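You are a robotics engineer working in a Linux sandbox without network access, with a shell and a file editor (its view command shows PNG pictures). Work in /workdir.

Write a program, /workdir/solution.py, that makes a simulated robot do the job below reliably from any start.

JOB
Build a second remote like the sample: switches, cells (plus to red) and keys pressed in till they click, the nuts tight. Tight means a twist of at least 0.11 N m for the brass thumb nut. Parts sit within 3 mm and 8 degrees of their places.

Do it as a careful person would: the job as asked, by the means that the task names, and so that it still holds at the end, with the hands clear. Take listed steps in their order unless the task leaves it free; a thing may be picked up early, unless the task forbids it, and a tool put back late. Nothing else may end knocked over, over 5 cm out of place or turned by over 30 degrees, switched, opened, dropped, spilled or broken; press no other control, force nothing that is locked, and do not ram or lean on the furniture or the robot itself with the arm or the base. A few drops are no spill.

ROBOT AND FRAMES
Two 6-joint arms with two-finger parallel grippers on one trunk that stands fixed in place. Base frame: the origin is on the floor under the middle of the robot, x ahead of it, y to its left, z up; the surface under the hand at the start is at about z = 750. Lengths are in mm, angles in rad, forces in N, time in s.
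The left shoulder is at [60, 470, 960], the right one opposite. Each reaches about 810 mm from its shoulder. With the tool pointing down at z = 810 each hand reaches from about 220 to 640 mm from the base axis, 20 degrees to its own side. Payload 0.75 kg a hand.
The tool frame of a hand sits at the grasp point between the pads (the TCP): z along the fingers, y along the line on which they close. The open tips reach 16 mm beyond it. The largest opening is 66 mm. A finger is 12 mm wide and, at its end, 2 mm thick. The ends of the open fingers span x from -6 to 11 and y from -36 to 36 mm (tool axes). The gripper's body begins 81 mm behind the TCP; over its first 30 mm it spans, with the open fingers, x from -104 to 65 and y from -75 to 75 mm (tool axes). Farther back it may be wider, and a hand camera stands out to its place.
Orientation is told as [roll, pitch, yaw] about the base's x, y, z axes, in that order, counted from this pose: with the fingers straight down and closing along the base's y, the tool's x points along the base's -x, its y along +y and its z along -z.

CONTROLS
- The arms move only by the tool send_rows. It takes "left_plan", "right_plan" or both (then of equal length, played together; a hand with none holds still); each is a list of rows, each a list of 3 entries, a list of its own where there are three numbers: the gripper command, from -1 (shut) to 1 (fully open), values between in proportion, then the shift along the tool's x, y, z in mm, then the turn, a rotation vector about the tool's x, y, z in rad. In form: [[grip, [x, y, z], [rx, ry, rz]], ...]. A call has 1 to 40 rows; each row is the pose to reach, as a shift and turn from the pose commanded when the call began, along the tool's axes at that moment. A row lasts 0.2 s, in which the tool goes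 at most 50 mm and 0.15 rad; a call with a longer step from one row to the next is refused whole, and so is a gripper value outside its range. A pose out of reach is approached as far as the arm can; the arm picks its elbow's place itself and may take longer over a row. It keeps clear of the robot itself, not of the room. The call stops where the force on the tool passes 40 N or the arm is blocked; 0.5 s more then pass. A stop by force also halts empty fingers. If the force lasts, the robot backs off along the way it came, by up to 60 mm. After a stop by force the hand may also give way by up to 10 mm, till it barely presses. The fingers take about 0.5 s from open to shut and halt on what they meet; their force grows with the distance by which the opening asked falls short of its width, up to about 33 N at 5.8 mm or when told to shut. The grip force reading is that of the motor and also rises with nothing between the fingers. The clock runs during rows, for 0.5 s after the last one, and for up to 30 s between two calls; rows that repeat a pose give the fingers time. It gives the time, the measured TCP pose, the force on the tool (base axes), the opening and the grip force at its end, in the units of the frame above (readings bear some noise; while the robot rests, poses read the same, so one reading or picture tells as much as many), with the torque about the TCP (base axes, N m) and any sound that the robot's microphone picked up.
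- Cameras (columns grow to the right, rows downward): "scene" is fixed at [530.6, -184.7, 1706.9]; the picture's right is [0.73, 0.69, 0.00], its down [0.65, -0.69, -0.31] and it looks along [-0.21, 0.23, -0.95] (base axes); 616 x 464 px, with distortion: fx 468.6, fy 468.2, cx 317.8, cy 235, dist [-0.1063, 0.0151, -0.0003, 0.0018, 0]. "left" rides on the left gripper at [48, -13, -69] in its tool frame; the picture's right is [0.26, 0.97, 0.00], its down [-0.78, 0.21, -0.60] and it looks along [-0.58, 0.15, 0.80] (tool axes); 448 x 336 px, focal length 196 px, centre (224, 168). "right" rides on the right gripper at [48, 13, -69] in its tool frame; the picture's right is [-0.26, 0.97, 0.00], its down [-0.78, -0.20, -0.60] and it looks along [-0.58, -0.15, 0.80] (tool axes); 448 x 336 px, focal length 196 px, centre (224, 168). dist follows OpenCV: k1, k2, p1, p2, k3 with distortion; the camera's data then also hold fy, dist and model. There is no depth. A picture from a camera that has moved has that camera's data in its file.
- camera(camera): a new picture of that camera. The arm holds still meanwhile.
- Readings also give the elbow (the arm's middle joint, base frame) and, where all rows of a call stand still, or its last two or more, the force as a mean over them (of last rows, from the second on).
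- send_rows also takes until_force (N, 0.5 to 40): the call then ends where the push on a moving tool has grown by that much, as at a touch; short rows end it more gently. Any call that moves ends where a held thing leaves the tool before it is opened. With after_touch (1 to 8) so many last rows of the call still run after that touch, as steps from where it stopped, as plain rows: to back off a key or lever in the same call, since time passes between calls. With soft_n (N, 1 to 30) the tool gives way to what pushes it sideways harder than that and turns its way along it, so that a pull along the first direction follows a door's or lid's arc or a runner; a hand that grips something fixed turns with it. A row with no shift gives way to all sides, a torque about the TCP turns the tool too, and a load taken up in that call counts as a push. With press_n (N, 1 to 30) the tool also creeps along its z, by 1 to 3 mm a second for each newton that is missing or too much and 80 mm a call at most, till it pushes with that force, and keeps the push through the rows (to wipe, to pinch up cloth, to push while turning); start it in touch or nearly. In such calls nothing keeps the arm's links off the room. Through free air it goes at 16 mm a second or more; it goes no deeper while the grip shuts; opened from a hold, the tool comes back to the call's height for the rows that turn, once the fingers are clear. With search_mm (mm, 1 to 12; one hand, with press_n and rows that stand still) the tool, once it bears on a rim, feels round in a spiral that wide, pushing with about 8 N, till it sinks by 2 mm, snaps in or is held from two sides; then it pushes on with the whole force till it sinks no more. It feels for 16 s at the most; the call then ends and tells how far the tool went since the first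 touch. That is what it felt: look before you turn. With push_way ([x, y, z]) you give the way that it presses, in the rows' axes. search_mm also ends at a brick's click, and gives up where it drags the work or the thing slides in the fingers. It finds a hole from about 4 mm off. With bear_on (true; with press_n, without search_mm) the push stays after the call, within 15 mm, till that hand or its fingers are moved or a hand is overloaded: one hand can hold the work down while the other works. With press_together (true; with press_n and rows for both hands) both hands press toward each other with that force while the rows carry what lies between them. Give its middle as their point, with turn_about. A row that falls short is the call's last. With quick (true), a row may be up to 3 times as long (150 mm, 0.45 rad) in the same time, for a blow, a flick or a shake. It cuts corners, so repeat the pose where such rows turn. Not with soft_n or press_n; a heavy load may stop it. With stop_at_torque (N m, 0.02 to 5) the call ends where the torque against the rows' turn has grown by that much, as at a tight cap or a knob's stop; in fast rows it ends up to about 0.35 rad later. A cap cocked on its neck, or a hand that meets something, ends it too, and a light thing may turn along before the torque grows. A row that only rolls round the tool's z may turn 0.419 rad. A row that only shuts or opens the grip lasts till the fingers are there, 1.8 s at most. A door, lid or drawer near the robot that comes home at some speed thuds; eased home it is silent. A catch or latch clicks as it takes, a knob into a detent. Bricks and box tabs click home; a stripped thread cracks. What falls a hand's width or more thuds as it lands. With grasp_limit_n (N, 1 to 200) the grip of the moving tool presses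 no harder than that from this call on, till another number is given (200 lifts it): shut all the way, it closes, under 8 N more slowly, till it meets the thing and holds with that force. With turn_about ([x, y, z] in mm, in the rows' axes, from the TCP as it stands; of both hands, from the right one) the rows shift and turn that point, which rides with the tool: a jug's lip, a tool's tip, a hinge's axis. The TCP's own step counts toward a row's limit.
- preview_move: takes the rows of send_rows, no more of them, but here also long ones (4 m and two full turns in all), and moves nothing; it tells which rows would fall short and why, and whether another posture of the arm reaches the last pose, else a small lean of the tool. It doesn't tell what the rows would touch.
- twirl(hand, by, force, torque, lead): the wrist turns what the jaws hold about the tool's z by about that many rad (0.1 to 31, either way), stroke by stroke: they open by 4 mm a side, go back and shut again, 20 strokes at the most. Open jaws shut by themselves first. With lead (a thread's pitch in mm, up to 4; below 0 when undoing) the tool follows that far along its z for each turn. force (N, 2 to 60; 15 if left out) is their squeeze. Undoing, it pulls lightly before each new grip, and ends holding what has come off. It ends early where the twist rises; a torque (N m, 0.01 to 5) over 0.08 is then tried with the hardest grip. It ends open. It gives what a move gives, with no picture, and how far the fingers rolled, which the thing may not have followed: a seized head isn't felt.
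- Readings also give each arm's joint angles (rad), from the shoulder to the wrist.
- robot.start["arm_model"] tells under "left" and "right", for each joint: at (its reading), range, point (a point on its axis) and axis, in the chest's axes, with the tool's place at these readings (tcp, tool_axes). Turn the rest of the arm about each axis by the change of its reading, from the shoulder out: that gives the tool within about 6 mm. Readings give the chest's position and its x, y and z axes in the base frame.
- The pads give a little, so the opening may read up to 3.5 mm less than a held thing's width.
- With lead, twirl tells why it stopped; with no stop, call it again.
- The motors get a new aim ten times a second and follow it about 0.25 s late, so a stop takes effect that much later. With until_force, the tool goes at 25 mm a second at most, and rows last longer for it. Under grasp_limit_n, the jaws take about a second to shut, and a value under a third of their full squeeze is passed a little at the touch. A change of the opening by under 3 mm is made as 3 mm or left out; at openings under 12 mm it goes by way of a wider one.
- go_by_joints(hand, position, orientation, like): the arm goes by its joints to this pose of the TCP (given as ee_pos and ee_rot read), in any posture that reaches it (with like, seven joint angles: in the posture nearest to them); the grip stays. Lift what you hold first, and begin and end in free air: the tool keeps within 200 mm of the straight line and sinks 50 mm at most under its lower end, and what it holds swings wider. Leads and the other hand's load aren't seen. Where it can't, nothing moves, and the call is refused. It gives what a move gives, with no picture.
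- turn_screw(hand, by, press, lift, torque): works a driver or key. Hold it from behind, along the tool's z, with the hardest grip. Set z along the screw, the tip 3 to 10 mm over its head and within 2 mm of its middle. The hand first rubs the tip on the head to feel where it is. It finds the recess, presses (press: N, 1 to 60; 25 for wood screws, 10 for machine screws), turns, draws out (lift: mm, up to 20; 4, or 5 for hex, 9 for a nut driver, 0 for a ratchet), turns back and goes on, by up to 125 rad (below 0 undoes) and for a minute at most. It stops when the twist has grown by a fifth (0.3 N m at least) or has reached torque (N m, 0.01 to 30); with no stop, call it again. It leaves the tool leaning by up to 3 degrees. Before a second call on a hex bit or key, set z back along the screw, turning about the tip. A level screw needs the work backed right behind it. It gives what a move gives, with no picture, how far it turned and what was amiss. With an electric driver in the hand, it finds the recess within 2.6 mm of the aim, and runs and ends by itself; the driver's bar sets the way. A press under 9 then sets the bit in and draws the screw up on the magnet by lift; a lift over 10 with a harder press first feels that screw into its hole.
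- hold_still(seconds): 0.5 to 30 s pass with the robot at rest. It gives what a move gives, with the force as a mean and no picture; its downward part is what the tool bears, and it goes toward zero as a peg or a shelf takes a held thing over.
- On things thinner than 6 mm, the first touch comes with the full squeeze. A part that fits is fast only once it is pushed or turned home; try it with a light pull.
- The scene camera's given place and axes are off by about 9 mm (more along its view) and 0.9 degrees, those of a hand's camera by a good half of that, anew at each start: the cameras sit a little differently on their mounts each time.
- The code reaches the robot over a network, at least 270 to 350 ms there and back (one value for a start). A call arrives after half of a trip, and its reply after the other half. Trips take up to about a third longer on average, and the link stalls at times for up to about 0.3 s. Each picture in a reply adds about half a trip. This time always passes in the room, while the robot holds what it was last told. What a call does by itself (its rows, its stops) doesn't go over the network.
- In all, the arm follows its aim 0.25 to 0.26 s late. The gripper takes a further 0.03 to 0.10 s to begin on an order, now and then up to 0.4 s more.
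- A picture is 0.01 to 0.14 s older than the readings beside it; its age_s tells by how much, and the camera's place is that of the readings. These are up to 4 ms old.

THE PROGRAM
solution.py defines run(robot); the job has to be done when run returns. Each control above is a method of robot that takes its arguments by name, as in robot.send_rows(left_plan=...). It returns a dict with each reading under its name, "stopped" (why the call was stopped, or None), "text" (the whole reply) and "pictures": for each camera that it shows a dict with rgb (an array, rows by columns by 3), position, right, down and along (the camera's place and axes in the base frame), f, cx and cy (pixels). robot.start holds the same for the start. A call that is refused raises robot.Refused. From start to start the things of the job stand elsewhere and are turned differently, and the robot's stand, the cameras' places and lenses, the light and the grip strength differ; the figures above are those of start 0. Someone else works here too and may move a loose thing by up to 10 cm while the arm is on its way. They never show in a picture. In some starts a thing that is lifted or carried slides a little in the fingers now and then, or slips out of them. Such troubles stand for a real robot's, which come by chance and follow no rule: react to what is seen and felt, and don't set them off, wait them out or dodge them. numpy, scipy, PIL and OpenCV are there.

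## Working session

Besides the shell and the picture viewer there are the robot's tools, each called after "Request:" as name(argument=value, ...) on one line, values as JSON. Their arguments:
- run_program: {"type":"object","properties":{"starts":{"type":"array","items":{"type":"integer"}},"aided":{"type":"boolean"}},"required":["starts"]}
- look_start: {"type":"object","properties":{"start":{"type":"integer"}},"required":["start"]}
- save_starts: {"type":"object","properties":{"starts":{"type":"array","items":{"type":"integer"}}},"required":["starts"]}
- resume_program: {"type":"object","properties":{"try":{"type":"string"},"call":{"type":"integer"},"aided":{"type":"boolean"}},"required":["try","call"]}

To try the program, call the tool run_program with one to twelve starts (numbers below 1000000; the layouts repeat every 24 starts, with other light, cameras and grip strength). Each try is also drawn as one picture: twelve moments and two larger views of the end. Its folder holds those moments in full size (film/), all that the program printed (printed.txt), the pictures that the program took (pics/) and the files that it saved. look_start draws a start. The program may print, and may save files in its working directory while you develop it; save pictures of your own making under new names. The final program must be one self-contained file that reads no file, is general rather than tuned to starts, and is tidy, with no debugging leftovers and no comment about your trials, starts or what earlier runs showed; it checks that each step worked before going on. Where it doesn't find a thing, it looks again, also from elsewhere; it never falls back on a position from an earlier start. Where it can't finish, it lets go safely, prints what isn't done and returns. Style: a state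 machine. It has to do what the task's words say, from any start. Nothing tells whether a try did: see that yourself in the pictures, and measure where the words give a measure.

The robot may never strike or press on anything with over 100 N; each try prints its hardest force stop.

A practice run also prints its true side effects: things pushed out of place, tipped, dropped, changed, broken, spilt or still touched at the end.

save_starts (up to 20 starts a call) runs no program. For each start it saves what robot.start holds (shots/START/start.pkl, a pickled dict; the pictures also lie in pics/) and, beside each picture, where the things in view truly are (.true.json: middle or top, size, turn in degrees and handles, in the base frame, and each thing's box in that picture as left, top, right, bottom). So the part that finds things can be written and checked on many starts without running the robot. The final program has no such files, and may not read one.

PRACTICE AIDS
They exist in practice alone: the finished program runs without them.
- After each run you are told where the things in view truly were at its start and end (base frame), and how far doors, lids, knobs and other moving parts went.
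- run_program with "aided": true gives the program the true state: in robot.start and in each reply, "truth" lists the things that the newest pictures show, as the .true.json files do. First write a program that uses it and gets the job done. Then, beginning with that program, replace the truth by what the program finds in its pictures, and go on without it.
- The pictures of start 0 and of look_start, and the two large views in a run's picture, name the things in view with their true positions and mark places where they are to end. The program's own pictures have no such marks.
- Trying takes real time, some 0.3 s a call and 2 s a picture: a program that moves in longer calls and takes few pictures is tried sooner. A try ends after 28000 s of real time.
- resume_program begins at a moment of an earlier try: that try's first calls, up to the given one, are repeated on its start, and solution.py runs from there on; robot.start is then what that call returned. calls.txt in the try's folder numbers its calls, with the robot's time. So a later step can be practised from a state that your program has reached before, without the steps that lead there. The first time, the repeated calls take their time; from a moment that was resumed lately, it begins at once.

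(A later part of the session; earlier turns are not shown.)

Request:
run_program(starts=[2416,2417,2421,2400,2401,2403,2407,2410])

```text
start 2416: the program ran to its end; ended at 2418 s after 1276 calls; force stops 0; side effects: none; picture: runs/034_start2416/film.png
truly, at the start (base frame, mm): clear key plate middle [484.0, -20.0, 770.0], turned -90.0 degrees; key switch middle [385.0, 406.0, 764.0], turned 77.0 degrees; key switch middle [326.0, 242.0, 764.0], turned -176.0 degrees; key switch middle [524.0, 210.0, 764.0], turned 5.0 degrees; key switch middle [338.0, 416.0, 764.0], turned 3.0 degrees; key switch middle [324.0, 283.0, 764.0], turned -164.0 degrees; key switch middle [347.0, 470.0, 764.0], turned -37.0 degrees; key switch middle [512.0, 345.0, 764.0], turned -69.0 degrees; key switch middle [507.0, 266.0, 764.0], turned 9.0 degrees; orange cell middle [489.0, -165.0, 766.0], turned -90.0 degrees; orange cell middle [441.0, -165.0, 766.0], turned -90.0 degrees; brass thumb nut middle [429.0, 81.0, 766.0], turned -123.0 degrees; brass thumb nut middle [326.0, 10.0, 766.0], turned -159.0 degrees; blue rocker key middle [407.0, -26.0, 768.0], turned 40.0 degrees; red rocker key middle [381.0, 39.0, 768.0], turned 71.0 degrees; green rocker key middle [523.0, -231.0, 759.0], turned 90.0 degrees
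truly, at the end (base frame, mm): clear key plate middle [449.0, 200.0, 790.0], turned -90.0 degrees; key switch middle [433.0, 184.0, 778.0], turned 90.0 degrees; key switch middle [467.0, 218.0, 778.0], turned -90.0 degrees; key switch middle [466.0, 150.0, 778.0], turned -90.0 degrees; key switch middle [433.0, 218.0, 778.0], turned -90.0 degrees; key switch middle [432.0, 150.0, 778.0], turned -90.0 degrees; key switch middle [467.0, 184.0, 778.0], turned -90.0 degrees; key switch middle [433.0, 252.0, 778.0], turned -90.0 degrees; orange cell middle [394.0, 167.0, 776.0], turned -89.0 degrees; orange cell middle [395.0, 235.0, 776.0], turned -89.0 degrees; brass thumb nut middle [449.0, 124.0, 800.0], turned 12.0 degrees; brass thumb nut middle [450.0, 278.0, 800.0], turned 142.0 degrees; blue rocker key middle [449.0, 251.0, 797.0], turned 90.0 degrees; red rocker key middle [449.0, 217.0, 797.0], turned 90.0 degrees; green rocker key middle [449.0, 183.0, 797.0], turned 89.0 degrees; black rocker key middle [449.0, 149.0, 797.0], turned 90.0 degrees
The remote is built; its nuts held 0.21 N m and 0.21 N m

start 2417: the program ran to its end; ended at 2656 s after 1315 calls; force stops 0; side effects: none; picture: runs/034_start2417/film.png
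truly, at the start (base frame, mm): clear key plate middle [434.0, -170.0, 770.0], turned -90.0 degrees; key switch middle [483.0, 261.0, 763.0], turned 0.0 degrees; key switch middle [265.0, 187.0, 762.0], turned -180.0 degrees; key switch middle [495.0, 3.0, 759.0], turned -13.0 degrees; key switch middle [444.0, 170.0, 764.0], turned -78.0 degrees; key switch middle [277.0, 219.0, 764.0], turned 162.0 degrees; key switch middle [298.0, 302.0, 764.0], turned 21.0 degrees; key switch middle [496.0, 299.0, 755.0], turned -163.0 degrees; key switch middle [361.0, 209.0, 764.0], turned 11.0 degrees; orange cell middle [439.0, -315.0, 766.0], turned -90.0 degrees; orange cell middle [391.0, -315.0, 766.0], turned -90.0 degrees; brass thumb nut middle [476.0, -49.0, 766.0], turned 65.0 degrees; brass thumb nut middle [363.0, -248.0, 766.0], turned 111.0 degrees; blue rocker key middle [360.0, -343.0, 768.0], turned 3.0 degrees; red rocker key middle [278.0, 57.0, 768.0], turned -40.0 degrees; green rocker key middle [271.0, -167.0, 768.0], turned -161.0 degrees
truly, at the end (base frame, mm): clear key plate middle [390.0, 66.0, 790.0], turned -97.0 degrees; key switch middle [376.0, 84.0, 778.0], turned -97.0 degrees; key switch middle [367.0, 16.0, 778.0], turned 82.0 degrees; key switch middle [409.0, 80.0, 778.0], turned -97.0 degrees; key switch middle [405.0, 46.0, 778.0], turned -97.0 degrees; key switch middle [371.0, 50.0, 778.0], turned 83.0 degrees; key switch middle [401.0, 12.0, 778.0], turned -97.0 degrees; key switch middle [380.0, 118.0, 778.0], turned 82.0 degrees; orange cell middle [340.0, 106.0, 776.0], turned -96.0 degrees; orange cell middle [332.0, 38.0, 776.0], turned -96.0 degrees; brass thumb nut middle [381.0, -12.0, 800.0], turned 102.0 degrees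; brass thumb nut middle [400.0, 141.0, 800.0], turned -137.0 degrees; blue rocker key middle [397.0, 116.0, 797.0], turned -97.0 degrees; red rocker key middle [392.0, 83.0, 797.0], turned 82.0 degrees; green rocker key middle [388.0, 49.0, 797.0], turned 83.0 degrees; black rocker key middle [384.0, 15.0, 797.0], turned -97.0 degrees
Setback in inspect: the green key is not where it was
The remote is built; its nuts held 0.21 N m and 0.19 N m

start 2421: the program ran to its end; ended at 2689 s after 1351 calls; force stops 0; side effects: none; picture: runs/034_start2421/film.png
truly, at the start (base frame, mm): clear key plate middle [434.0, -70.0, 770.0], turned -90.0 degrees; key switch middle [265.0, 383.0, 763.0], turned 180.0 degrees; key switch middle [328.0, 284.0, 764.0], turned -148.0 degrees; key switch middle [379.0, 317.0, 764.0], turned -5.0 degrees; key switch middle [279.0, 134.0, 764.0], turned 87.0 degrees; key switch middle [433.0, 303.0, 764.0], turned 81.0 degrees; key switch middle [413.0, 341.0, 764.0], turned 21.0 degrees; key switch middle [464.0, 51.0, 764.0], turned 26.0 degrees; key switch middle [262.0, 235.0, 761.0], turned -180.0 degrees; orange cell middle [439.0, -215.0, 766.0], turned -90.0 degrees; orange cell middle [391.0, -215.0, 766.0], turned -90.0 degrees; brass thumb nut middle [499.0, -21.0, 760.0], turned -82.0 degrees; brass thumb nut middle [312.0, -249.0, 766.0], turned -36.0 degrees; blue rocker key middle [486.0, 136.0, 765.0], turned 55.0 degrees; red rocker key middle [314.0, 12.0, 768.0], turned -3.0 degrees; green rocker key middle [290.0, -111.0, 768.0], turned -93.0 degrees
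truly, at the end (base frame, mm): clear key plate middle [399.0, 151.0, 790.0], turned -90.0 degrees; key switch middle [382.0, 135.0, 778.0], turned -90.0 degrees; key switch middle [382.0, 169.0, 778.0], turned 90.0 degrees; key switch middle [416.0, 100.0, 778.0], turned -90.0 degrees; key switch middle [416.0, 134.0, 778.0], turned 90.0 degrees; key switch middle [382.0, 101.0, 778.0], turned -90.0 degrees; key switch middle [416.0, 168.0, 778.0], turned -90.0 degrees; orange cell middle [344.0, 186.0, 776.0], turned -89.0 degrees; orange cell middle [344.0, 118.0, 776.0], turned -89.0 degrees; brass thumb nut middle [400.0, 228.0, 800.0], turned -154.0 degrees; brass thumb nut middle [399.0, 74.0, 800.0], turned 114.0 degrees; blue rocker key middle [399.0, 202.0, 797.0], turned 90.0 degrees; red rocker key middle [399.0, 168.0, 797.0], turned 90.0 degrees; green rocker key middle [399.0, 134.0, 797.0], turned 90.0 degrees; black rocker key middle [399.0, 100.0, 797.0], turned -90.0 degrees; sample remote middle [385.0, 472.0, 783.0], turned -90.0 degrees
Setback in poke: the cell does not click in
Setback in aim: the nut has slid too far in the fingers
The remote is built; its nuts held 0.19 N m and 0.19 N m

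start 2400: the program ran to its end; ended at 2550 s after 1311 calls; force stops 0; side effects: none; picture: runs/034_start2400/film.png
truly, at the start (base frame, mm): clear key plate middle [434.0, -70.0, 770.0], turned -90.0 degrees; key switch middle [286.0, 24.0, 764.0], turned 84.0 degrees; key switch middle [255.0, 68.0, 755.0], turned 164.0 degrees; key switch middle [472.0, 275.0, 764.0], turned 29.0 degrees; key switch middle [350.0, 320.0, 764.0], turned -63.0 degrees; key switch middle [473.0, 160.0, 764.0], turned -38.0 degrees; key switch middle [450.0, 343.0, 764.0], turned -15.0 degrees; key switch middle [253.0, 259.0, 759.0], turned 174.0 degrees; key switch middle [407.0, 272.0, 764.0], turned 160.0 degrees; orange cell middle [439.0, -215.0, 766.0], turned -90.0 degrees; orange cell middle [391.0, -215.0, 766.0], turned -90.0 degrees; brass thumb nut middle [361.0, -282.0, 760.0], turned -1.0 degrees; brass thumb nut middle [472.0, -267.0, 766.0], turned -160.0 degrees; blue rocker key middle [279.0, -30.0, 768.0], turned 1.0 degrees; red rocker key middle [279.0, -181.0, 768.0], turned -55.0 degrees; green rocker key middle [291.0, -262.0, 768.0], turned 156.0 degrees
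truly, at the end (base frame, mm): clear key plate middle [396.0, 172.0, 790.0], turned -96.0 degrees; key switch middle [412.0, 153.0, 778.0], turned -97.0 degrees; key switch middle [419.0, 221.0, 778.0], turned 84.0 degrees; key switch middle [382.0, 191.0, 778.0], turned -97.0 degrees; key switch middle [408.0, 119.0, 778.0], turned -96.0 degrees; key switch middle [378.0, 157.0, 778.0], turned -98.0 degrees; key switch middle [374.0, 123.0, 778.0], turned 84.0 degrees; key switch middle [415.0, 187.0, 778.0], turned -96.0 degrees; orange cell middle [346.0, 212.0, 777.0], turned -95.0 degrees; orange cell middle [338.0, 144.0, 776.0], turned -95.0 degrees; brass thumb nut middle [405.0, 249.0, 800.0], turned -61.0 degrees; brass thumb nut middle [388.0, 95.0, 800.0], turned -104.0 degrees; blue rocker key middle [402.0, 222.0, 797.0], turned 84.0 degrees; red rocker key middle [398.0, 189.0, 797.0], turned 84.0 degrees; green rocker key middle [395.0, 155.0, 797.0], turned -96.0 degrees; black rocker key middle [391.0, 121.0, 797.0], turned -96.0 degrees
Setback in aim: the left arm was stopped in row 5 (left hand): the held thing left the tool; the commanded pose is now the measured one
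The remote is built; its nuts held 0.20 N m and 0.19 N m

start 2401: the program ran to its end; ended at 2462 s after 1260 calls; force stops 0; side effects: none; picture: runs/034_start2401/film.png
truly, at the start (base frame, mm): clear key plate middle [384.0, -120.0, 770.0], turned -90.0 degrees; key switch middle [211.0, -32.0, 761.0], turned -180.0 degrees; key switch middle [224.0, 231.0, 764.0], turned -172.0 degrees; key switch middle [224.0, 341.0, 764.0], turned 146.0 degrees; key switch middle [296.0, -43.0, 764.0], turned 30.0 degrees; key switch middle [282.0, 266.0, 764.0], turned 139.0 degrees; key switch middle [401.0, 234.0, 764.0], turned -95.0 degrees; key switch middle [248.0, 97.0, 764.0], turned -148.0 degrees; key switch middle [245.0, 182.0, 764.0], turned -143.0 degrees; orange cell middle [389.0, -265.0, 766.0], turned -90.0 degrees; orange cell middle [341.0, -265.0, 766.0], turned -90.0 degrees; brass thumb nut middle [221.0, -293.0, 766.0], turned 106.0 degrees; brass thumb nut middle [289.0, -232.0, 766.0], turned -167.0 degrees; blue rocker key middle [256.0, -112.0, 768.0], turned -145.0 degrees; red rocker key middle [229.0, 48.0, 768.0], turned -48.0 degrees; green rocker key middle [439.0, -285.0, 759.0], turned -176.0 degrees
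truly, at the end (base frame, mm): clear key plate middle [339.0, 122.0, 790.0], turned -94.0 degrees; key switch middle [352.0, 70.0, 778.0], turned 86.0 degrees; key switch middle [318.0, 72.0, 778.0], turned 86.0 degrees; key switch middle [355.0, 104.0, 778.0], turned 86.0 degrees; key switch middle [321.0, 106.0, 778.0], turned 86.0 degrees; key switch middle [323.0, 140.0, 778.0], turned 85.0 degrees; key switch middle [357.0, 137.0, 778.0], turned 85.0 degrees; orange cell middle [287.0, 160.0, 776.0], turned -93.0 degrees; orange cell middle [282.0, 92.0, 776.0], turned -93.0 degrees; brass thumb nut middle [345.0, 199.0, 800.0], turned 102.0 degrees; brass thumb nut middle [333.0, 45.0, 800.0], turned -140.0 degrees; blue rocker key middle [342.0, 173.0, 797.0], turned 86.0 degrees; red rocker key middle [340.0, 139.0, 797.0], turned -94.0 degrees; green rocker key middle [338.0, 105.0, 797.0], turned 86.0 degrees; black rocker key middle [335.0, 71.0, 797.0], turned -94.0 degrees; sample remote middle [335.0, 423.0, 783.0], turned -90.0 degrees
The remote is built; its nuts held 0.21 N m and 0.19 N m

start 2403: the program ran to its end; ended at 2434 s after 1181 calls; force stops 0; side effects: none; picture: runs/034_start2403/film.png
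truly, at the start (base frame, mm): clear key plate middle [534.0, 30.0, 770.0], turned -90.0 degrees; key switch middle [607.0, 227.0, 755.0], turned 171.0 degrees; key switch middle [373.0, 164.0, 764.0], turned 154.0 degrees; key switch middle [487.0, 377.0, 764.0], turned 113.0 degrees; key switch middle [374.0, 281.0, 764.0], turned 179.0 degrees; key switch middle [368.0, 464.0, 764.0], turned 178.0 degrees; key switch middle [379.0, 370.0, 764.0], turned -159.0 degrees; key switch middle [430.0, 377.0, 764.0], turned 175.0 degrees; key switch middle [395.0, 509.0, 764.0], turned 173.0 degrees; orange cell middle [539.0, -115.0, 766.0], turned -90.0 degrees; orange cell middle [491.0, -115.0, 766.0], turned -90.0 degrees; brass thumb nut middle [591.0, -160.0, 757.0], turned -125.0 degrees; brass thumb nut middle [381.0, -76.0, 766.0], turned 85.0 degrees; blue rocker key middle [399.0, 72.0, 768.0], turned 33.0 degrees; red rocker key middle [451.0, 93.0, 768.0], turned -170.0 degrees; green rocker key middle [439.0, -89.0, 768.0], turned 71.0 degrees
truly, at the end (base frame, mm): clear key plate middle [491.0, 267.0, 790.0], turned -96.0 degrees; key switch middle [480.0, 319.0, 778.0], turned 84.0 degrees; key switch middle [511.0, 282.0, 778.0], turned -96.0 degrees; key switch middle [514.0, 316.0, 778.0], turned -96.0 degrees; key switch middle [504.0, 214.0, 778.0], turned -95.0 degrees; key switch middle [473.0, 252.0, 778.0], turned -95.0 degrees; key switch middle [477.0, 285.0, 778.0], turned -96.0 degrees; key switch middle [470.0, 218.0, 778.0], turned -96.0 degrees; orange cell middle [434.0, 238.0, 777.0], turned -94.0 degrees; orange cell middle [441.0, 306.0, 777.0], turned -93.0 degrees; brass thumb nut middle [485.0, 190.0, 800.0], turned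 59.0 degrees; brass thumb nut middle [500.0, 343.0, 800.0], turned -144.0 degrees; blue rocker key middle [496.0, 317.0, 797.0], turned 84.0 degrees; red rocker key middle [493.0, 284.0, 797.0], turned -96.0 degrees; green rocker key middle [490.0, 250.0, 797.0], turned -96.0 degrees; black rocker key middle [486.0, 216.0, 797.0], turned 84.0 degrees
The remote is built; its nuts held 0.20 N m and 0.21 N m

start 2407: the program ran to its end; ended at 2565 s after 1205 calls; force stops 0; side effects: none; picture: runs/034_start2407/film.png
truly, at the start (base frame, mm): clear key plate middle [434.0, 30.0, 770.0], turned -90.0 degrees; key switch middle [478.0, 301.0, 764.0], turned -23.0 degrees; key switch middle [473.0, 166.0, 764.0], turned -8.0 degrees; key switch middle [334.0, 411.0, 764.0], turned 148.0 degrees; key switch middle [375.0, 363.0, 764.0], turned -94.0 degrees; key switch middle [274.0, 437.0, 764.0], turned 167.0 degrees; key switch middle [284.0, 249.0, 764.0], turned 23.0 degrees; key switch middle [282.0, 336.0, 764.0], turned 154.0 degrees; key switch middle [328.0, 136.0, 764.0], turned -115.0 degrees; orange cell middle [439.0, -115.0, 766.0], turned -90.0 degrees; orange cell middle [391.0, -115.0, 766.0], turned -90.0 degrees; brass thumb nut middle [288.0, -88.0, 766.0], turned 150.0 degrees; brass thumb nut middle [395.0, -184.0, 760.0], turned 174.0 degrees; blue rocker key middle [318.0, -16.0, 768.0], turned 35.0 degrees; red rocker key middle [271.0, 145.0, 768.0], turned -30.0 degrees; green rocker key middle [325.0, -154.0, 768.0], turned -168.0 degrees
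truly, at the end (base frame, mm): clear key plate middle [399.0, 251.0, 790.0], turned -90.0 degrees; key switch middle [382.0, 302.0, 778.0], turned -91.0 degrees; key switch middle [382.0, 268.0, 778.0], turned -90.0 degrees; key switch middle [415.0, 200.0, 778.0], turned -89.0 degrees; key switch middle [416.0, 268.0, 778.0], turned -91.0 degrees; key switch middle [381.0, 200.0, 778.0], turned -90.0 degrees; key switch middle [381.0, 234.0, 778.0], turned -90.0 degrees; key switch middle [415.0, 234.0, 778.0], turned -91.0 degrees; orange cell middle [343.0, 217.0, 776.0], turned -89.0 degrees; orange cell middle [344.0, 285.0, 777.0], turned -89.0 degrees; brass thumb nut middle [399.0, 328.0, 800.0], turned -65.0 degrees; brass thumb nut middle [398.0, 174.0, 800.0], turned 87.0 degrees; blue rocker key middle [399.0, 302.0, 797.0], turned 90.0 degrees; red rocker key middle [399.0, 268.0, 797.0], turned 90.0 degrees; green rocker key middle [399.0, 234.0, 797.0], turned -90.0 degrees; black rocker key middle [398.0, 200.0, 797.0], turned 89.0 degrees
The remote is built; its nuts held 0.20 N m and 0.18 N m

start 2410: the program ran to its end; ended at 2702 s after 1361 calls; force stops 0; side effects: none; picture: runs/034_start2410/film.png
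truly, at the start (base frame, mm): clear key plate middle [534.0, -120.0, 770.0], turned -90.0 degrees; key switch middle [370.0, 380.0, 764.0], turned -160.0 degrees; key switch middle [492.0, 301.0, 764.0], turned -97.0 degrees; key switch middle [577.0, 132.0, 764.0], turned 21.0 degrees; key switch middle [409.0, 200.0, 764.0], turned -178.0 degrees; key switch middle [374.0, 98.0, 764.0], turned 179.0 degrees; key switch middle [351.0, 348.0, 755.0], turned -176.0 degrees; key switch middle [370.0, 256.0, 764.0], turned -176.0 degrees; key switch middle [433.0, 261.0, 764.0], turned -17.0 degrees; orange cell middle [539.0, -265.0, 766.0], turned -90.0 degrees; orange cell middle [491.0, -265.0, 766.0], turned -90.0 degrees; brass thumb nut middle [376.0, -247.0, 766.0], turned -96.0 degrees; brass thumb nut middle [524.0, -334.0, 757.0], turned -102.0 degrees; blue rocker key middle [420.0, -311.0, 768.0], turned -147.0 degrees; red rocker key middle [436.0, -36.0, 768.0], turned -90.0 degrees; green rocker key middle [374.0, 1.0, 768.0], turned -36.0 degrees
truly, at the end (base frame, mm): clear key plate middle [500.0, 102.0, 790.0], turned -90.0 degrees; key switch middle [518.0, 50.0, 778.0], turned 90.0 degrees; key switch middle [484.0, 50.0, 778.0], turned 90.0 degrees; key switch middle [484.0, 152.0, 778.0], turned -90.0 degrees; key switch middle [484.0, 84.0, 778.0], turned 90.0 degrees; key switch middle [484.0, 118.0, 778.0], turned -90.0 degrees; key switch middle [518.0, 152.0, 778.0], turned -90.0 degrees; key switch middle [518.0, 84.0, 778.0], turned 90.0 degrees; key switch middle [518.0, 118.0, 778.0], turned 90.0 degrees; orange cell middle [446.0, 67.0, 776.0], turned -90.0 degrees; orange cell middle [446.0, 135.0, 776.0], turned -89.0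 degrees; brass thumb nut middle [500.0, 24.0, 800.0], turned 58.0 degrees; brass thumb nut middle [501.0, 178.0, 800.0], turned -51.0 degrees; blue rocker key middle [500.0, 153.0, 797.0], turned -90.0 degrees; red rocker key middle [500.0, 119.0, 797.0], turned -90.0 degrees; green rocker key middle [500.0, 85.0, 797.0], turned 90.0 degrees
Setback in check_plate: the plate does not lie on its posts
The remote is built; its nuts held 0.21 N m and 0.19 N m
```

View /workdir/runs/034_start2400/film.png

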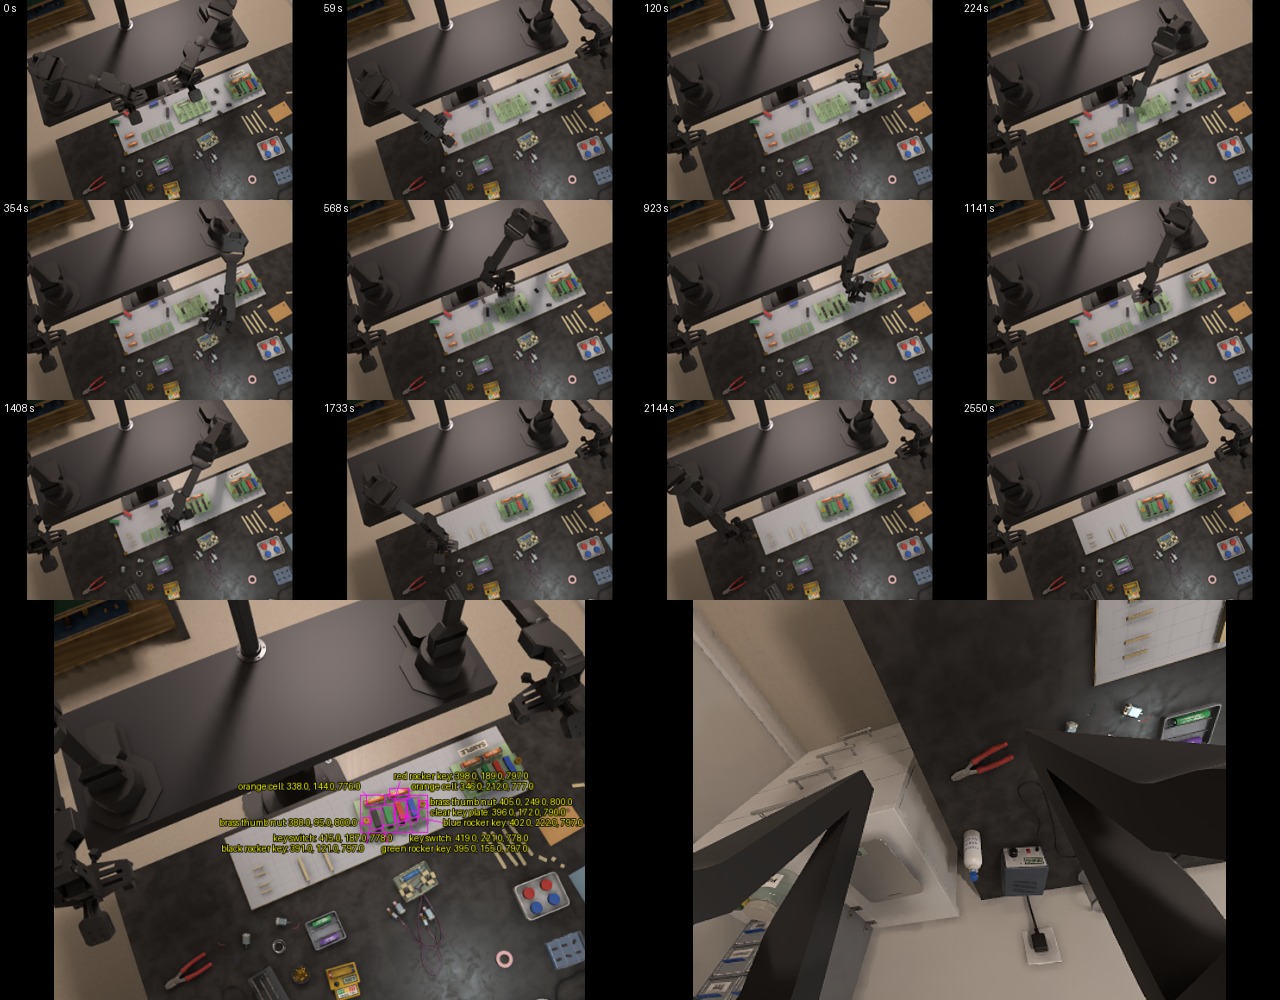

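```bash
cd /workdir; ls runs/034_start2400 runs/034_start2400/film; grep -n -i "thud\|left the tool" runs/034_start*/calls.txt | cut -c1-220 | head -30; head -5 runs/034_start2400/calls.txt
```

```text
runs/034_start2400:
calls.txt
film
film.png
pics
printed.txt
solution.py

runs/034_start2400/film:
00_0s.png
01_59s.png
02_120s.png
03_224s.png
04_354s.png
05_568s.png
06_923s.png
07_1141s.png
08_1408s.png
09_1733s.png
10_2144s.png
11_2550s.png
1 4.5 s send_rows
2 4.9 s camera
3 6.9 s send_rows
4 7.3 s camera
5 9.2 s send_rows
```

```bash
cd /workdir; ls runs/034_start2400/pics | tail -4; python3 - <<'E'
import glob,cv2,numpy as np
ims=[]
for d in sorted(glob.glob('runs/034_start*')):
    fs=sorted(glob.glob(d+'/pics/*.png'),key=lambda f:int(f.split('/')[-1].split('_')[0]))
    im=cv2.resize(cv2.imread(fs[-1]),None,fx=1.1,fy=1.1); cv2.putText(im,d[-4:],(4,20),0,.7,(0,255,255),2); ims.append(im)
cv2.imwrite('tmp/a.png',np.vstack([np.hstack(ims[:4]),np.hstack(ims[4:])]))
E
```

```text
927_left.json
927_left.png
989_left.json
989_left.png
```

View /workdir/tmp/a.png

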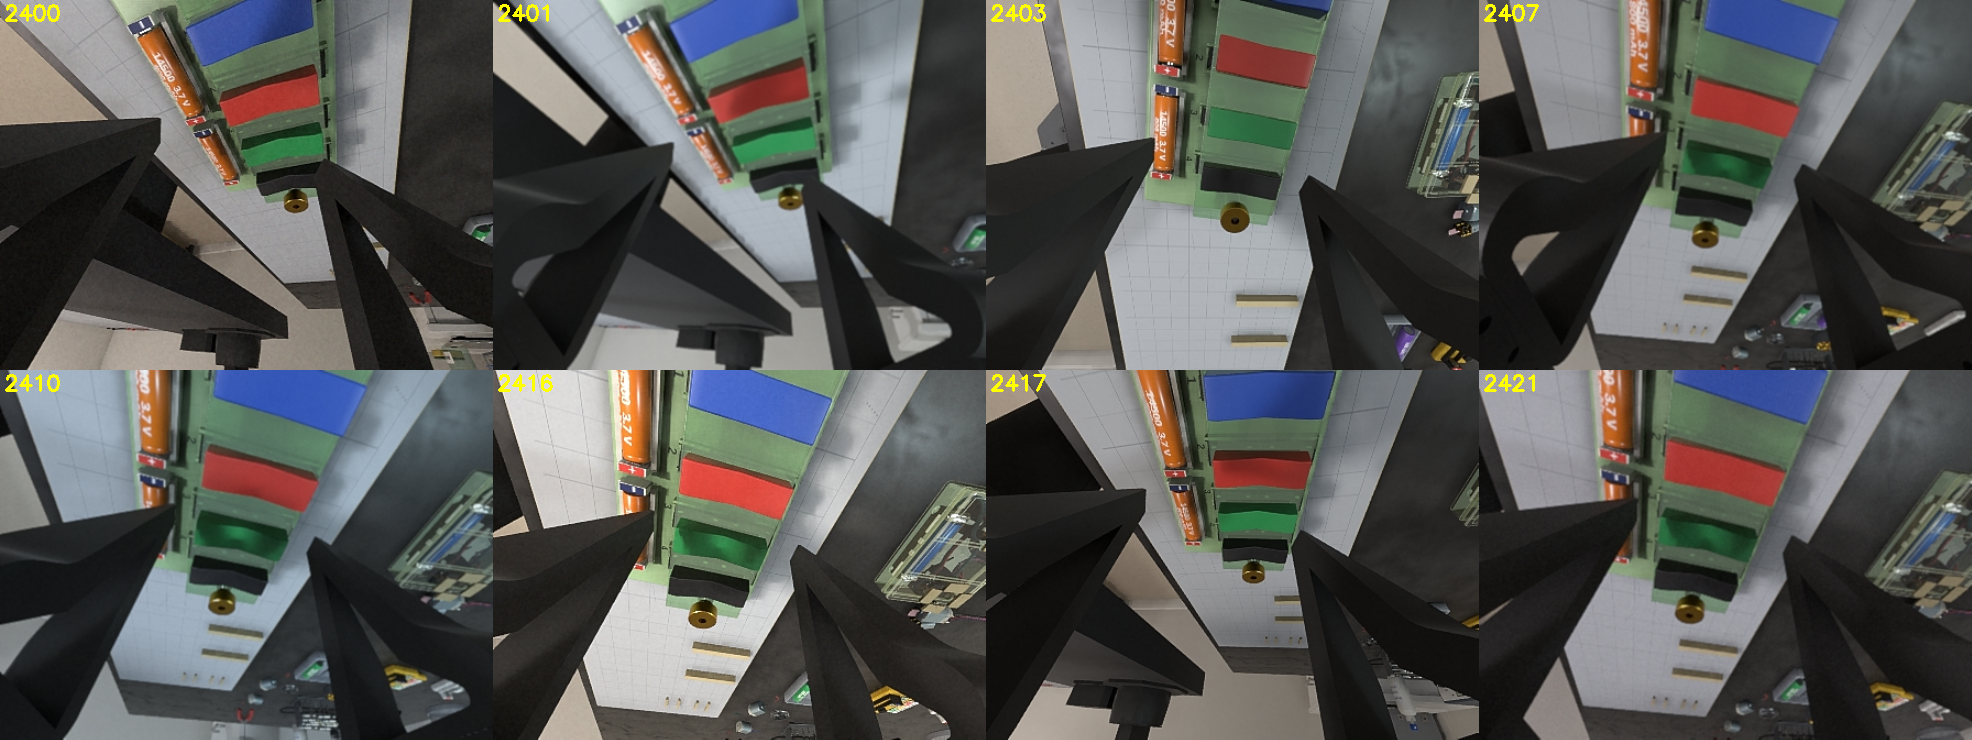

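Request:
run_program(starts=[2408,2414,2415,2420,2422,2411,2413,2418])

```text
start 2408: the program ran to its end; ended at 2669 s after 1388 calls; force stops 0; side effects: none; picture: runs/035_start2408/film.png
truly, at the start (base frame, mm): clear key plate middle [484.0, -120.0, 770.0], turned -90.0 degrees; key switch middle [343.0, 100.0, 764.0], turned 90.0 degrees; key switch middle [465.0, 304.0, 764.0], turned -35.0 degrees; key switch middle [326.0, 164.0, 764.0], turned 97.0 degrees; key switch middle [342.0, 16.0, 764.0], turned 11.0 degrees; key switch middle [323.0, 322.0, 764.0], turned 174.0 degrees; key switch middle [529.0, 221.0, 764.0], turned 7.0 degrees; key switch middle [348.0, 220.0, 764.0], turned -155.0 degrees; key switch middle [352.0, 253.0, 764.0], turned -83.0 degrees; orange cell middle [489.0, -265.0, 766.0], turned -90.0 degrees; orange cell middle [441.0, -265.0, 766.0], turned -90.0 degrees; brass thumb nut middle [393.0, -192.0, 766.0], turned -123.0 degrees; brass thumb nut middle [425.0, -77.0, 766.0], turned 70.0 degrees; blue rocker key middle [394.0, -252.0, 768.0], turned 81.0 degrees; red rocker key middle [344.0, -59.0, 768.0], turned 81.0 degrees; green rocker key middle [331.0, -178.0, 768.0], turned -5.0 degrees
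truly, at the end (base frame, mm): clear key plate middle [442.0, 121.0, 790.0], turned -95.0 degrees; key switch middle [421.0, 71.0, 778.0], turned -95.0 degrees; key switch middle [461.0, 136.0, 778.0], turned -95.0 degrees; key switch middle [430.0, 173.0, 778.0], turned -96.0 degrees; key switch middle [455.0, 68.0, 778.0], turned 84.0 degrees; key switch middle [458.0, 102.0, 778.0], turned -95.0 degrees; key switch middle [427.0, 139.0, 778.0], turned 84.0 degrees; key switch middle [424.0, 105.0, 778.0], turned -95.0 degrees; orange cell middle [391.0, 159.0, 776.0], turned -94.0 degrees; orange cell middle [384.0, 92.0, 776.0], turned -94.0 degrees; brass thumb nut middle [449.0, 197.0, 800.0], turned -178.0 degrees; brass thumb nut middle [435.0, 44.0, 800.0], turned 69.0 degrees; blue rocker key middle [446.0, 172.0, 797.0], turned -95.0 degrees; red rocker key middle [443.0, 138.0, 797.0], turned -95.0 degrees; green rocker key middle [440.0, 104.0, 797.0], turned 84.0 degrees; black rocker key middle [437.0, 70.0, 797.0], turned 85.0 degrees
The remote is built; its nuts held 0.19 N m and 0.20 N m

start 2414: the program ran to its end; ended at 2490 s after 1245 calls; force stops 0; side effects: none; picture: runs/035_start2414/film.png
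truly, at the start (base frame, mm): clear key plate middle [434.0, 30.0, 770.0], turned -90.0 degrees; key switch middle [482.0, 384.0, 763.0], turned 0.0 degrees; key switch middle [271.0, 500.0, 764.0], turned -166.0 degrees; key switch middle [260.0, 269.0, 759.0], turned -177.0 degrees; key switch middle [284.0, 357.0, 764.0], turned 165.0 degrees; key switch middle [492.0, 298.0, 760.0], turned 0.0 degrees; key switch middle [344.0, 392.0, 764.0], turned -11.0 degrees; key switch middle [380.0, 458.0, 764.0], turned -105.0 degrees; key switch middle [272.0, 449.0, 764.0], turned 132.0 degrees; orange cell middle [439.0, -115.0, 766.0], turned -90.0 degrees; orange cell middle [391.0, -115.0, 766.0], turned -90.0 degrees; brass thumb nut middle [444.0, -183.0, 757.0], turned -129.0 degrees; brass thumb nut middle [276.0, -109.0, 766.0], turned 59.0 degrees; blue rocker key middle [328.0, -39.0, 768.0], turned -73.0 degrees; red rocker key middle [293.0, 118.0, 768.0], turned -134.0 degrees; green rocker key middle [338.0, -126.0, 768.0], turned -8.0 degrees
truly, at the end (base frame, mm): clear key plate middle [394.0, 268.0, 790.0], turned -96.0 degrees; key switch middle [409.0, 250.0, 778.0], turned -97.0 degrees; key switch middle [372.0, 220.0, 778.0], turned -97.0 degrees; key switch middle [413.0, 284.0, 778.0], turned -97.0 degrees; key switch middle [382.0, 321.0, 778.0], turned -96.0 degrees; key switch middle [379.0, 287.0, 778.0], turned -96.0 degrees; key switch middle [375.0, 253.0, 778.0], turned -96.0 degrees; key switch middle [405.0, 216.0, 778.0], turned -96.0 degrees; orange cell middle [343.0, 308.0, 776.0], turned -95.0 degrees; orange cell middle [336.0, 240.0, 776.0], turned -95.0 degrees; brass thumb nut middle [402.0, 345.0, 800.0], turned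 142.0 degrees; brass thumb nut middle [386.0, 192.0, 800.0], turned -149.0 degrees; blue rocker key middle [399.0, 319.0, 797.0], turned 84.0 degrees; red rocker key middle [395.0, 285.0, 797.0], turned -96.0 degrees; green rocker key middle [392.0, 251.0, 797.0], turned 84.0 degrees; black rocker key middle [389.0, 217.0, 797.0], turned -96.0 degrees
The remote is built; its nuts held 0.24 N m and 0.22 N m

start 2415: the program ran to its end; ended at 2926 s after 1430 calls; force stops 0; side effects: none; picture: runs/035_start2415/film.png
truly, at the start (base frame, mm): clear key plate middle [434.0, -120.0, 770.0], turned -90.0 degrees; key switch middle [260.0, 135.0, 758.0], turned -179.0 degrees; key switch middle [279.0, 15.0, 764.0], turned 96.0 degrees; key switch middle [343.0, 247.0, 764.0], turned -168.0 degrees; key switch middle [465.0, 70.0, 764.0], turned -89.0 degrees; key switch middle [377.0, -77.0, 764.0], turned 176.0 degrees; key switch middle [285.0, 337.0, 764.0], turned 13.0 degrees; key switch middle [475.0, 334.0, 764.0], turned 4.0 degrees; key switch middle [286.0, 381.0, 764.0], turned -159.0 degrees; orange cell middle [439.0, -265.0, 766.0], turned -90.0 degrees; orange cell middle [391.0, -265.0, 766.0], turned -90.0 degrees; brass thumb nut middle [289.0, -331.0, 757.0], turned -6.0 degrees; brass thumb nut middle [290.0, -236.0, 766.0], turned 45.0 degrees; blue rocker key middle [295.0, -128.0, 768.0], turned -84.0 degrees; red rocker key middle [506.0, 179.0, 758.0], turned -26.0 degrees; green rocker key middle [313.0, -288.0, 768.0], turned -79.0 degrees
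truly, at the end (base frame, mm): clear key plate middle [389.0, 122.0, 790.0], turned -95.0 degrees; key switch middle [411.0, 171.0, 778.0], turned 84.0 degrees; key switch middle [408.0, 137.0, 778.0], turned -95.0 degrees; key switch middle [405.0, 103.0, 778.0], turned -95.0 degrees; key switch middle [377.0, 174.0, 778.0], turned -95.0 degrees; key switch middle [374.0, 140.0, 778.0], turned -95.0 degrees; key switch middle [371.0, 106.0, 778.0], turned -95.0 degrees; key switch middle [402.0, 69.0, 778.0], turned -95.0 degrees; key switch middle [369.0, 72.0, 778.0], turned -94.0 degrees; orange cell middle [338.0, 160.0, 776.0], turned -93.0 degrees; orange cell middle [332.0, 92.0, 776.0], turned -93.0 degrees; brass thumb nut middle [396.0, 198.0, 800.0], turned -82.0 degrees; brass thumb nut middle [383.0, 45.0, 800.0], turned -88.0 degrees; blue rocker key middle [394.0, 173.0, 797.0], turned 85.0 degrees; red rocker key middle [391.0, 139.0, 797.0], turned 85.0 degrees; green rocker key middle [388.0, 105.0, 797.0], turned 85.0 degrees
Setback in aim: the nut has slid too far in the fingers
The remote is built; its nuts held 0.23 N m and 0.21 N m

start 2420: the program ran to its end; ended at 2804 s after 1306 calls; force stops 0; side effects: none; picture: runs/035_start2420/film.png
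truly, at the start (base frame, mm): clear key plate middle [384.0, 30.0, 770.0], turned -90.0 degrees; key switch middle [449.0, 163.0, 755.0], turned 100.0 degrees; key switch middle [413.0, 283.0, 764.0], turned -161.0 degrees; key switch middle [350.0, 418.0, 764.0], turned 19.0 degrees; key switch middle [213.0, 521.0, 761.0], turned -180.0 degrees; key switch middle [444.0, 237.0, 759.0], turned -7.0 degrees; key switch middle [442.0, 327.0, 760.0], turned 0.0 degrees; key switch middle [255.0, 253.0, 764.0], turned 150.0 degrees; key switch middle [446.0, 439.0, 755.0], turned -169.0 degrees; orange cell middle [389.0, -115.0, 766.0], turned -90.0 degrees; orange cell middle [341.0, -115.0, 766.0], turned -90.0 degrees; brass thumb nut middle [226.0, -148.0, 766.0], turned 84.0 degrees; brass thumb nut middle [301.0, -181.0, 760.0], turned -178.0 degrees; blue rocker key middle [451.0, -104.0, 758.0], turned -62.0 degrees; red rocker key middle [270.0, 18.0, 768.0], turned 93.0 degrees; green rocker key middle [318.0, -39.0, 768.0], turned 44.0 degrees
truly, at the end (base frame, mm): clear key plate middle [340.0, 266.0, 790.0], turned -96.0 degrees; key switch middle [322.0, 252.0, 778.0], turned 84.0 degrees; key switch middle [352.0, 214.0, 778.0], turned 84.0 degrees; key switch middle [363.0, 316.0, 778.0], turned -97.0 degrees; key switch middle [325.0, 285.0, 778.0], turned -96.0 degrees; key switch middle [329.0, 319.0, 778.0], turned 84.0 degrees; key switch middle [318.0, 218.0, 778.0], turned 84.0 degrees; orange cell middle [282.0, 239.0, 777.0], turned -95.0 degrees; orange cell middle [289.0, 306.0, 777.0], turned -95.0 degrees; brass thumb nut middle [349.0, 343.0, 800.0], turned 47.0 degrees; brass thumb nut middle [332.0, 190.0, 800.0], turned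 124.0 degrees; blue rocker key middle [346.0, 317.0, 797.0], turned -96.0 degrees; red rocker key middle [342.0, 283.0, 797.0], turned 84.0 degrees; green rocker key middle [338.0, 249.0, 797.0], turned 84.0 degrees; black rocker key middle [334.0, 216.0, 797.0], turned 84.0 degrees; sample remote middle [335.0, 572.0, 783.0], turned -90.0 degrees
The remote is built; its nuts held 0.20 N m and 0.19 N m

start 2422: the program ran to its end; ended at 2533 s after 1220 calls; force stops 0; side effects: none; picture: runs/035_start2422/film.png
truly, at the start (base frame, mm): clear key plate middle [484.0, -170.0, 770.0], turned -90.0 degrees; key switch middle [350.0, 145.0, 764.0], turned -121.0 degrees; key switch middle [333.0, -23.0, 764.0], turned 82.0 degrees; key switch middle [327.0, 100.0, 764.0], turned 134.0 degrees; key switch middle [555.0, 206.0, 755.0], turned 176.0 degrees; key switch middle [454.0, 219.0, 764.0], turned 87.0 degrees; key switch middle [331.0, 52.0, 764.0], turned -172.0 degrees; key switch middle [303.0, 250.0, 759.0], turned 177.0 degrees; key switch middle [522.0, 277.0, 764.0], turned -22.0 degrees; orange cell middle [489.0, -315.0, 766.0], turned -90.0 degrees; orange cell middle [441.0, -315.0, 766.0], turned -90.0 degrees; brass thumb nut middle [526.0, -389.0, 760.0], turned 10.0 degrees; brass thumb nut middle [483.0, -382.0, 757.0], turned 47.0 degrees; blue rocker key middle [322.0, -248.0, 768.0], turned 37.0 degrees; red rocker key middle [372.0, -280.0, 768.0], turned -171.0 degrees; green rocker key middle [391.0, -215.0, 768.0], turned 152.0 degrees
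truly, at the end (base frame, mm): clear key plate middle [435.0, 52.0, 790.0], turned -93.0 degrees; key switch middle [418.0, 36.0, 778.0], turned -92.0 degrees; key switch middle [419.0, 70.0, 778.0], turned -93.0 degrees; key switch middle [416.0, 2.0, 778.0], turned -93.0 degrees; key switch middle [452.0, 35.0, 778.0], turned 87.0 degrees; key switch middle [455.0, 103.0, 778.0], turned -94.0 degrees; key switch middle [450.0, 1.0, 778.0], turned 87.0 degrees; orange cell middle [382.0, 89.0, 777.0], turned -91.0 degrees; orange cell middle [379.0, 21.0, 777.0], turned -92.0 degrees; brass thumb nut middle [526.0, -389.0, 760.0], turned 10.0 degrees; brass thumb nut middle [489.0, -107.0, 769.0], turned -72.0 degrees; blue rocker key middle [437.0, 103.0, 797.0], turned -92.0 degrees; red rocker key middle [436.0, 69.0, 797.0], turned -92.0 degrees; green rocker key middle [434.0, 35.0, 797.0], turned 87.0 degrees; black rocker key middle [432.0, 1.0, 797.0], turned -92.0 degrees; sample remote middle [435.0, 372.0, 783.0], turned -90.0 degrees
Setback in grip_nut: the fingers missed the part
Setback in grip_nut: the fingers missed the part
Setback in grip_nut: the fingers missed the part
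Setback in grip_nut: the fingers missed the part
Setback in grip_nut: the fingers missed the part
Setback in grip_nut: the fingers missed the part
Setback in grip_nut: the fingers missed the part
Setback in grip_nut: the fingers missed the part
Setback in grip_nut: the fingers missed the part
Setback in grip_nut: the fingers missed the part
Setback in grip_nut: the fingers missed the part
Setback in grip_nut: the fingers missed the part
Setback in grip_nut: the fingers missed the part
Setback in grip_nut: the fingers missed the part
Setback in grip_nut: the fingers missed the part
Setback in grip_nut: the fingers missed the part
Setback in grip_nut: the fingers missed the part
Setback in grip_nut: the fingers missed the part
Setback in grip_nut: the fingers missed the part
Setback in grip_nut: the fingers missed the part
Setback in grip_nut: the fingers missed the part
Setback in grip_nut: the fingers missed the part
Setback in grip_nut: the fingers missed the part
Setback in grip_nut: the fingers missed the part
Setback in grip_nut: the fingers missed the part
Setback in grip_nut: the fingers missed the part
Setback in grip_nut: the fingers missed the part
Setback in grip_nut: the fingers missed the part
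Setback in grip_nut: the fingers missed the part
Setback in grip_nut: the fingers missed the part
Setback in grip_nut: the fingers missed the part
Setback in grip_nut: the fingers missed the part
Setback in grip_nut: the fingers missed the part
Setback in grip_nut: the fingers missed the part
Setback in grip_nut: the fingers missed the part
Setback in grip_nut: the fingers missed the part
Setback in grip_nut: the fingers missed the part
Setback in grip_nut: the fingers missed the part
Setback in grip_nut: the fingers missed the part
Setback in grip_nut: the fingers missed the part
Not fitted: 2 x brass nut

start 2411: the program ran to its end; ended at 2652 s after 1358 calls; force stops 0; side effects: none; picture: runs/035_start2411/film.png
truly, at the start (base frame, mm): clear key plate middle [434.0, -120.0, 770.0], turned -90.0 degrees; key switch middle [282.0, 202.0, 764.0], turned 99.0 degrees; key switch middle [281.0, 376.0, 764.0], turned 98.0 degrees; key switch middle [273.0, 273.0, 764.0], turned 162.0 degrees; key switch middle [272.0, 315.0, 764.0], turned 149.0 degrees; key switch middle [288.0, 57.0, 764.0], turned 57.0 degrees; key switch middle [464.0, 146.0, 764.0], turned -23.0 degrees; key switch middle [338.0, 258.0, 764.0], turned -40.0 degrees; key switch middle [471.0, 318.0, 764.0], turned -12.0 degrees; orange cell middle [439.0, -265.0, 766.0], turned -90.0 degrees; orange cell middle [391.0, -265.0, 766.0], turned -90.0 degrees; brass thumb nut middle [371.0, -331.0, 757.0], turned -154.0 degrees; brass thumb nut middle [285.0, -276.0, 766.0], turned 147.0 degrees; blue rocker key middle [426.0, -334.0, 764.0], turned -162.0 degrees; red rocker key middle [348.0, -236.0, 768.0], turned 25.0 degrees; green rocker key middle [282.0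, -130.0, 768.0], turned -113.0 degrees
truly, at the end (base frame, mm): clear key plate middle [400.0, 99.0, 790.0], turned -90.0 degrees; key switch middle [382.0, 49.0, 778.0], turned 90.0 degrees; key switch middle [382.0, 117.0, 778.0], turned 90.0 degrees; key switch middle [382.0, 83.0, 778.0], turned 90.0 degrees; key switch middle [416.0, 82.0, 778.0], turned 90.0 degrees; key switch middle [416.0, 48.0, 778.0], turned 90.0 degrees; orange cell middle [344.0, 134.0, 776.0], turned -89.0 degrees; orange cell middle [344.0, 66.0, 776.0], turned -89.0 degrees; brass thumb nut middle [400.0, 177.0, 800.0], turned 123.0 degrees; brass thumb nut middle [399.0, 23.0, 800.0], turned 89.0 degrees; blue rocker key middle [400.0, 150.0, 797.0], turned 90.0 degrees; red rocker key middle [400.0, 116.0, 797.0], turned 90.0 degrees; green rocker key middle [400.0, 82.0, 797.0], turned 90.0 degrees; black rocker key middle [400.0, 48.0, 797.0], turned -90.0 degrees; sample remote middle [385.0, 422.0, 783.0], turned -90.0 degrees; pliers middle [555.0, -532.0, 756.0], turned -78.0 degrees
The remote is built; its nuts held 0.19 N m and 0.20 N m

start 2413: the program ran to its end; ended at 2957 s after 1359 calls; force stops 0; side effects: none; picture: runs/035_start2413/film.png
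truly, at the start (base frame, mm): clear key plate middle [434.0, -70.0, 770.0], turned -90.0 degrees; key switch middle [483.0, 307.0, 763.0], turned 0.0 degrees; key switch middle [276.0, 133.0, 764.0], turned -179.0 degrees; key switch middle [428.0, 325.0, 764.0], turned -73.0 degrees; key switch middle [275.0, 388.0, 764.0], turned -163.0 degrees; key switch middle [291.0, 426.0, 764.0], turned 82.0 degrees; key switch middle [491.0, 213.0, 760.0], turned 0.0 degrees; key switch middle [300.0, 331.0, 764.0], turned -12.0 degrees; key switch middle [498.0, 99.0, 755.0], turned -100.0 degrees; orange cell middle [439.0, -215.0, 766.0], turned -90.0 degrees; orange cell middle [391.0, -215.0, 766.0], turned -90.0 degrees; brass thumb nut middle [474.0, -282.0, 757.0], turned -178.0 degrees; brass thumb nut middle [499.0, -20.0, 760.0], turned 90.0 degrees; blue rocker key middle [315.0, -265.0, 768.0], turned -87.0 degrees; red rocker key middle [499.0, 173.0, 758.0], turned -59.0 degrees; green rocker key middle [336.0, -130.0, 768.0], turned -90.0 degrees
truly, at the end (base frame, mm): clear key plate middle [399.0, 151.0, 790.0], turned -90.0 degrees; key switch middle [417.0, 135.0, 778.0], turned -90.0 degrees; key switch middle [417.0, 203.0, 778.0], turned -90.0 degrees; key switch middle [383.0, 169.0, 778.0], turned -90.0 degrees; key switch middle [383.0, 135.0, 778.0], turned -91.0 degrees; key switch middle [383.0, 101.0, 778.0], turned -90.0 degrees; key switch middle [383.0, 203.0, 778.0], turned -90.0 degrees; key switch middle [417.0, 101.0, 778.0], turned -90.0 degrees; key switch middle [417.0, 169.0, 778.0], turned -90.0 degrees; orange cell middle [345.0, 186.0, 776.0], turned -89.0 degrees; orange cell middle [345.0, 118.0, 776.0], turned -89.0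 degrees; brass thumb nut middle [400.0, 75.0, 800.0], turned 88.0 degrees; brass thumb nut middle [400.0, 229.0, 800.0], turned -146.0 degrees; blue rocker key middle [399.0, 202.0, 797.0], turned 90.0 degrees; red rocker key middle [399.0, 168.0, 797.0], turned -90.0 degrees; green rocker key middle [399.0, 134.0, 797.0], turned 90.0 degrees
Setback in aim: the nut has slid too far in the fingers
The remote is built; its nuts held 0.20 N m and 0.19 N m

start 2418: the program ran to its end; ended at 2735 s after 1341 calls; force stops 0; side effects: none; picture: runs/035_start2418/film.png
truly, at the start (base frame, mm): clear key plate middle [484.0, -120.0, 770.0], turned -90.0 degrees; key switch middle [331.0, 65.0, 764.0], turned 113.0 degrees; key switch middle [544.0, 319.0, 759.0], turned -7.0 degrees; key switch middle [330.0, 295.0, 764.0], turned 29.0 degrees; key switch middle [518.0, 94.0, 764.0], turned 160.0 degrees; key switch middle [447.0, 291.0, 764.0], turned 1.0 degrees; key switch middle [400.0, 224.0, 764.0], turned -153.0 degrees; key switch middle [340.0, 131.0, 764.0], turned -178.0 degrees; key switch middle [320.0, 255.0, 764.0], turned -165.0 degrees; orange cell middle [489.0, -265.0, 766.0], turned -90.0 degrees; orange cell middle [441.0, -265.0, 766.0], turned -90.0 degrees; brass thumb nut middle [336.0, -298.0, 766.0], turned -108.0 degrees; brass thumb nut middle [322.0, -186.0, 766.0], turned -73.0 degrees; blue rocker key middle [352.0, -133.0, 768.0], turned 99.0 degrees; red rocker key middle [537.0, 29.0, 765.0], turned -128.0 degrees; green rocker key middle [379.0, -227.0, 768.0], turned -154.0 degrees
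truly, at the end (base frame, mm): clear key plate middle [450.0, 116.0, 790.0], turned -96.0 degrees; key switch middle [468.0, 130.0, 778.0], turned -96.0 degrees; key switch middle [462.0, 62.0, 778.0], turned 84.0 degrees; key switch middle [428.0, 66.0, 778.0], turned -96.0 degrees; key switch middle [465.0, 96.0, 778.0], turned -96.0 degrees; key switch middle [435.0, 134.0, 778.0], turned -96.0 degrees; key switch middle [431.0, 100.0, 778.0], turned -95.0 degrees; orange cell middle [399.0, 154.0, 776.0], turned -94.0 degrees; orange cell middle [392.0, 87.0, 776.0], turned -95.0 degrees; brass thumb nut middle [458.0, 192.0, 800.0], turned -56.0 degrees; brass thumb nut middle [442.0, 38.0, 800.0], turned 78.0 degrees; blue rocker key middle [455.0, 166.0, 797.0], turned 84.0 degrees; red rocker key middle [452.0, 133.0, 797.0], turned -96.0 degrees; green rocker key middle [449.0, 99.0, 797.0], turned 84.0 degrees; black rocker key middle [445.0, 65.0, 797.0], turned -95.0 degrees; sample remote middle [436.0, 422.0, 783.0], turned -90.0 degrees
The remote is built; its nuts held 0.19 N m and 0.16 N m
```

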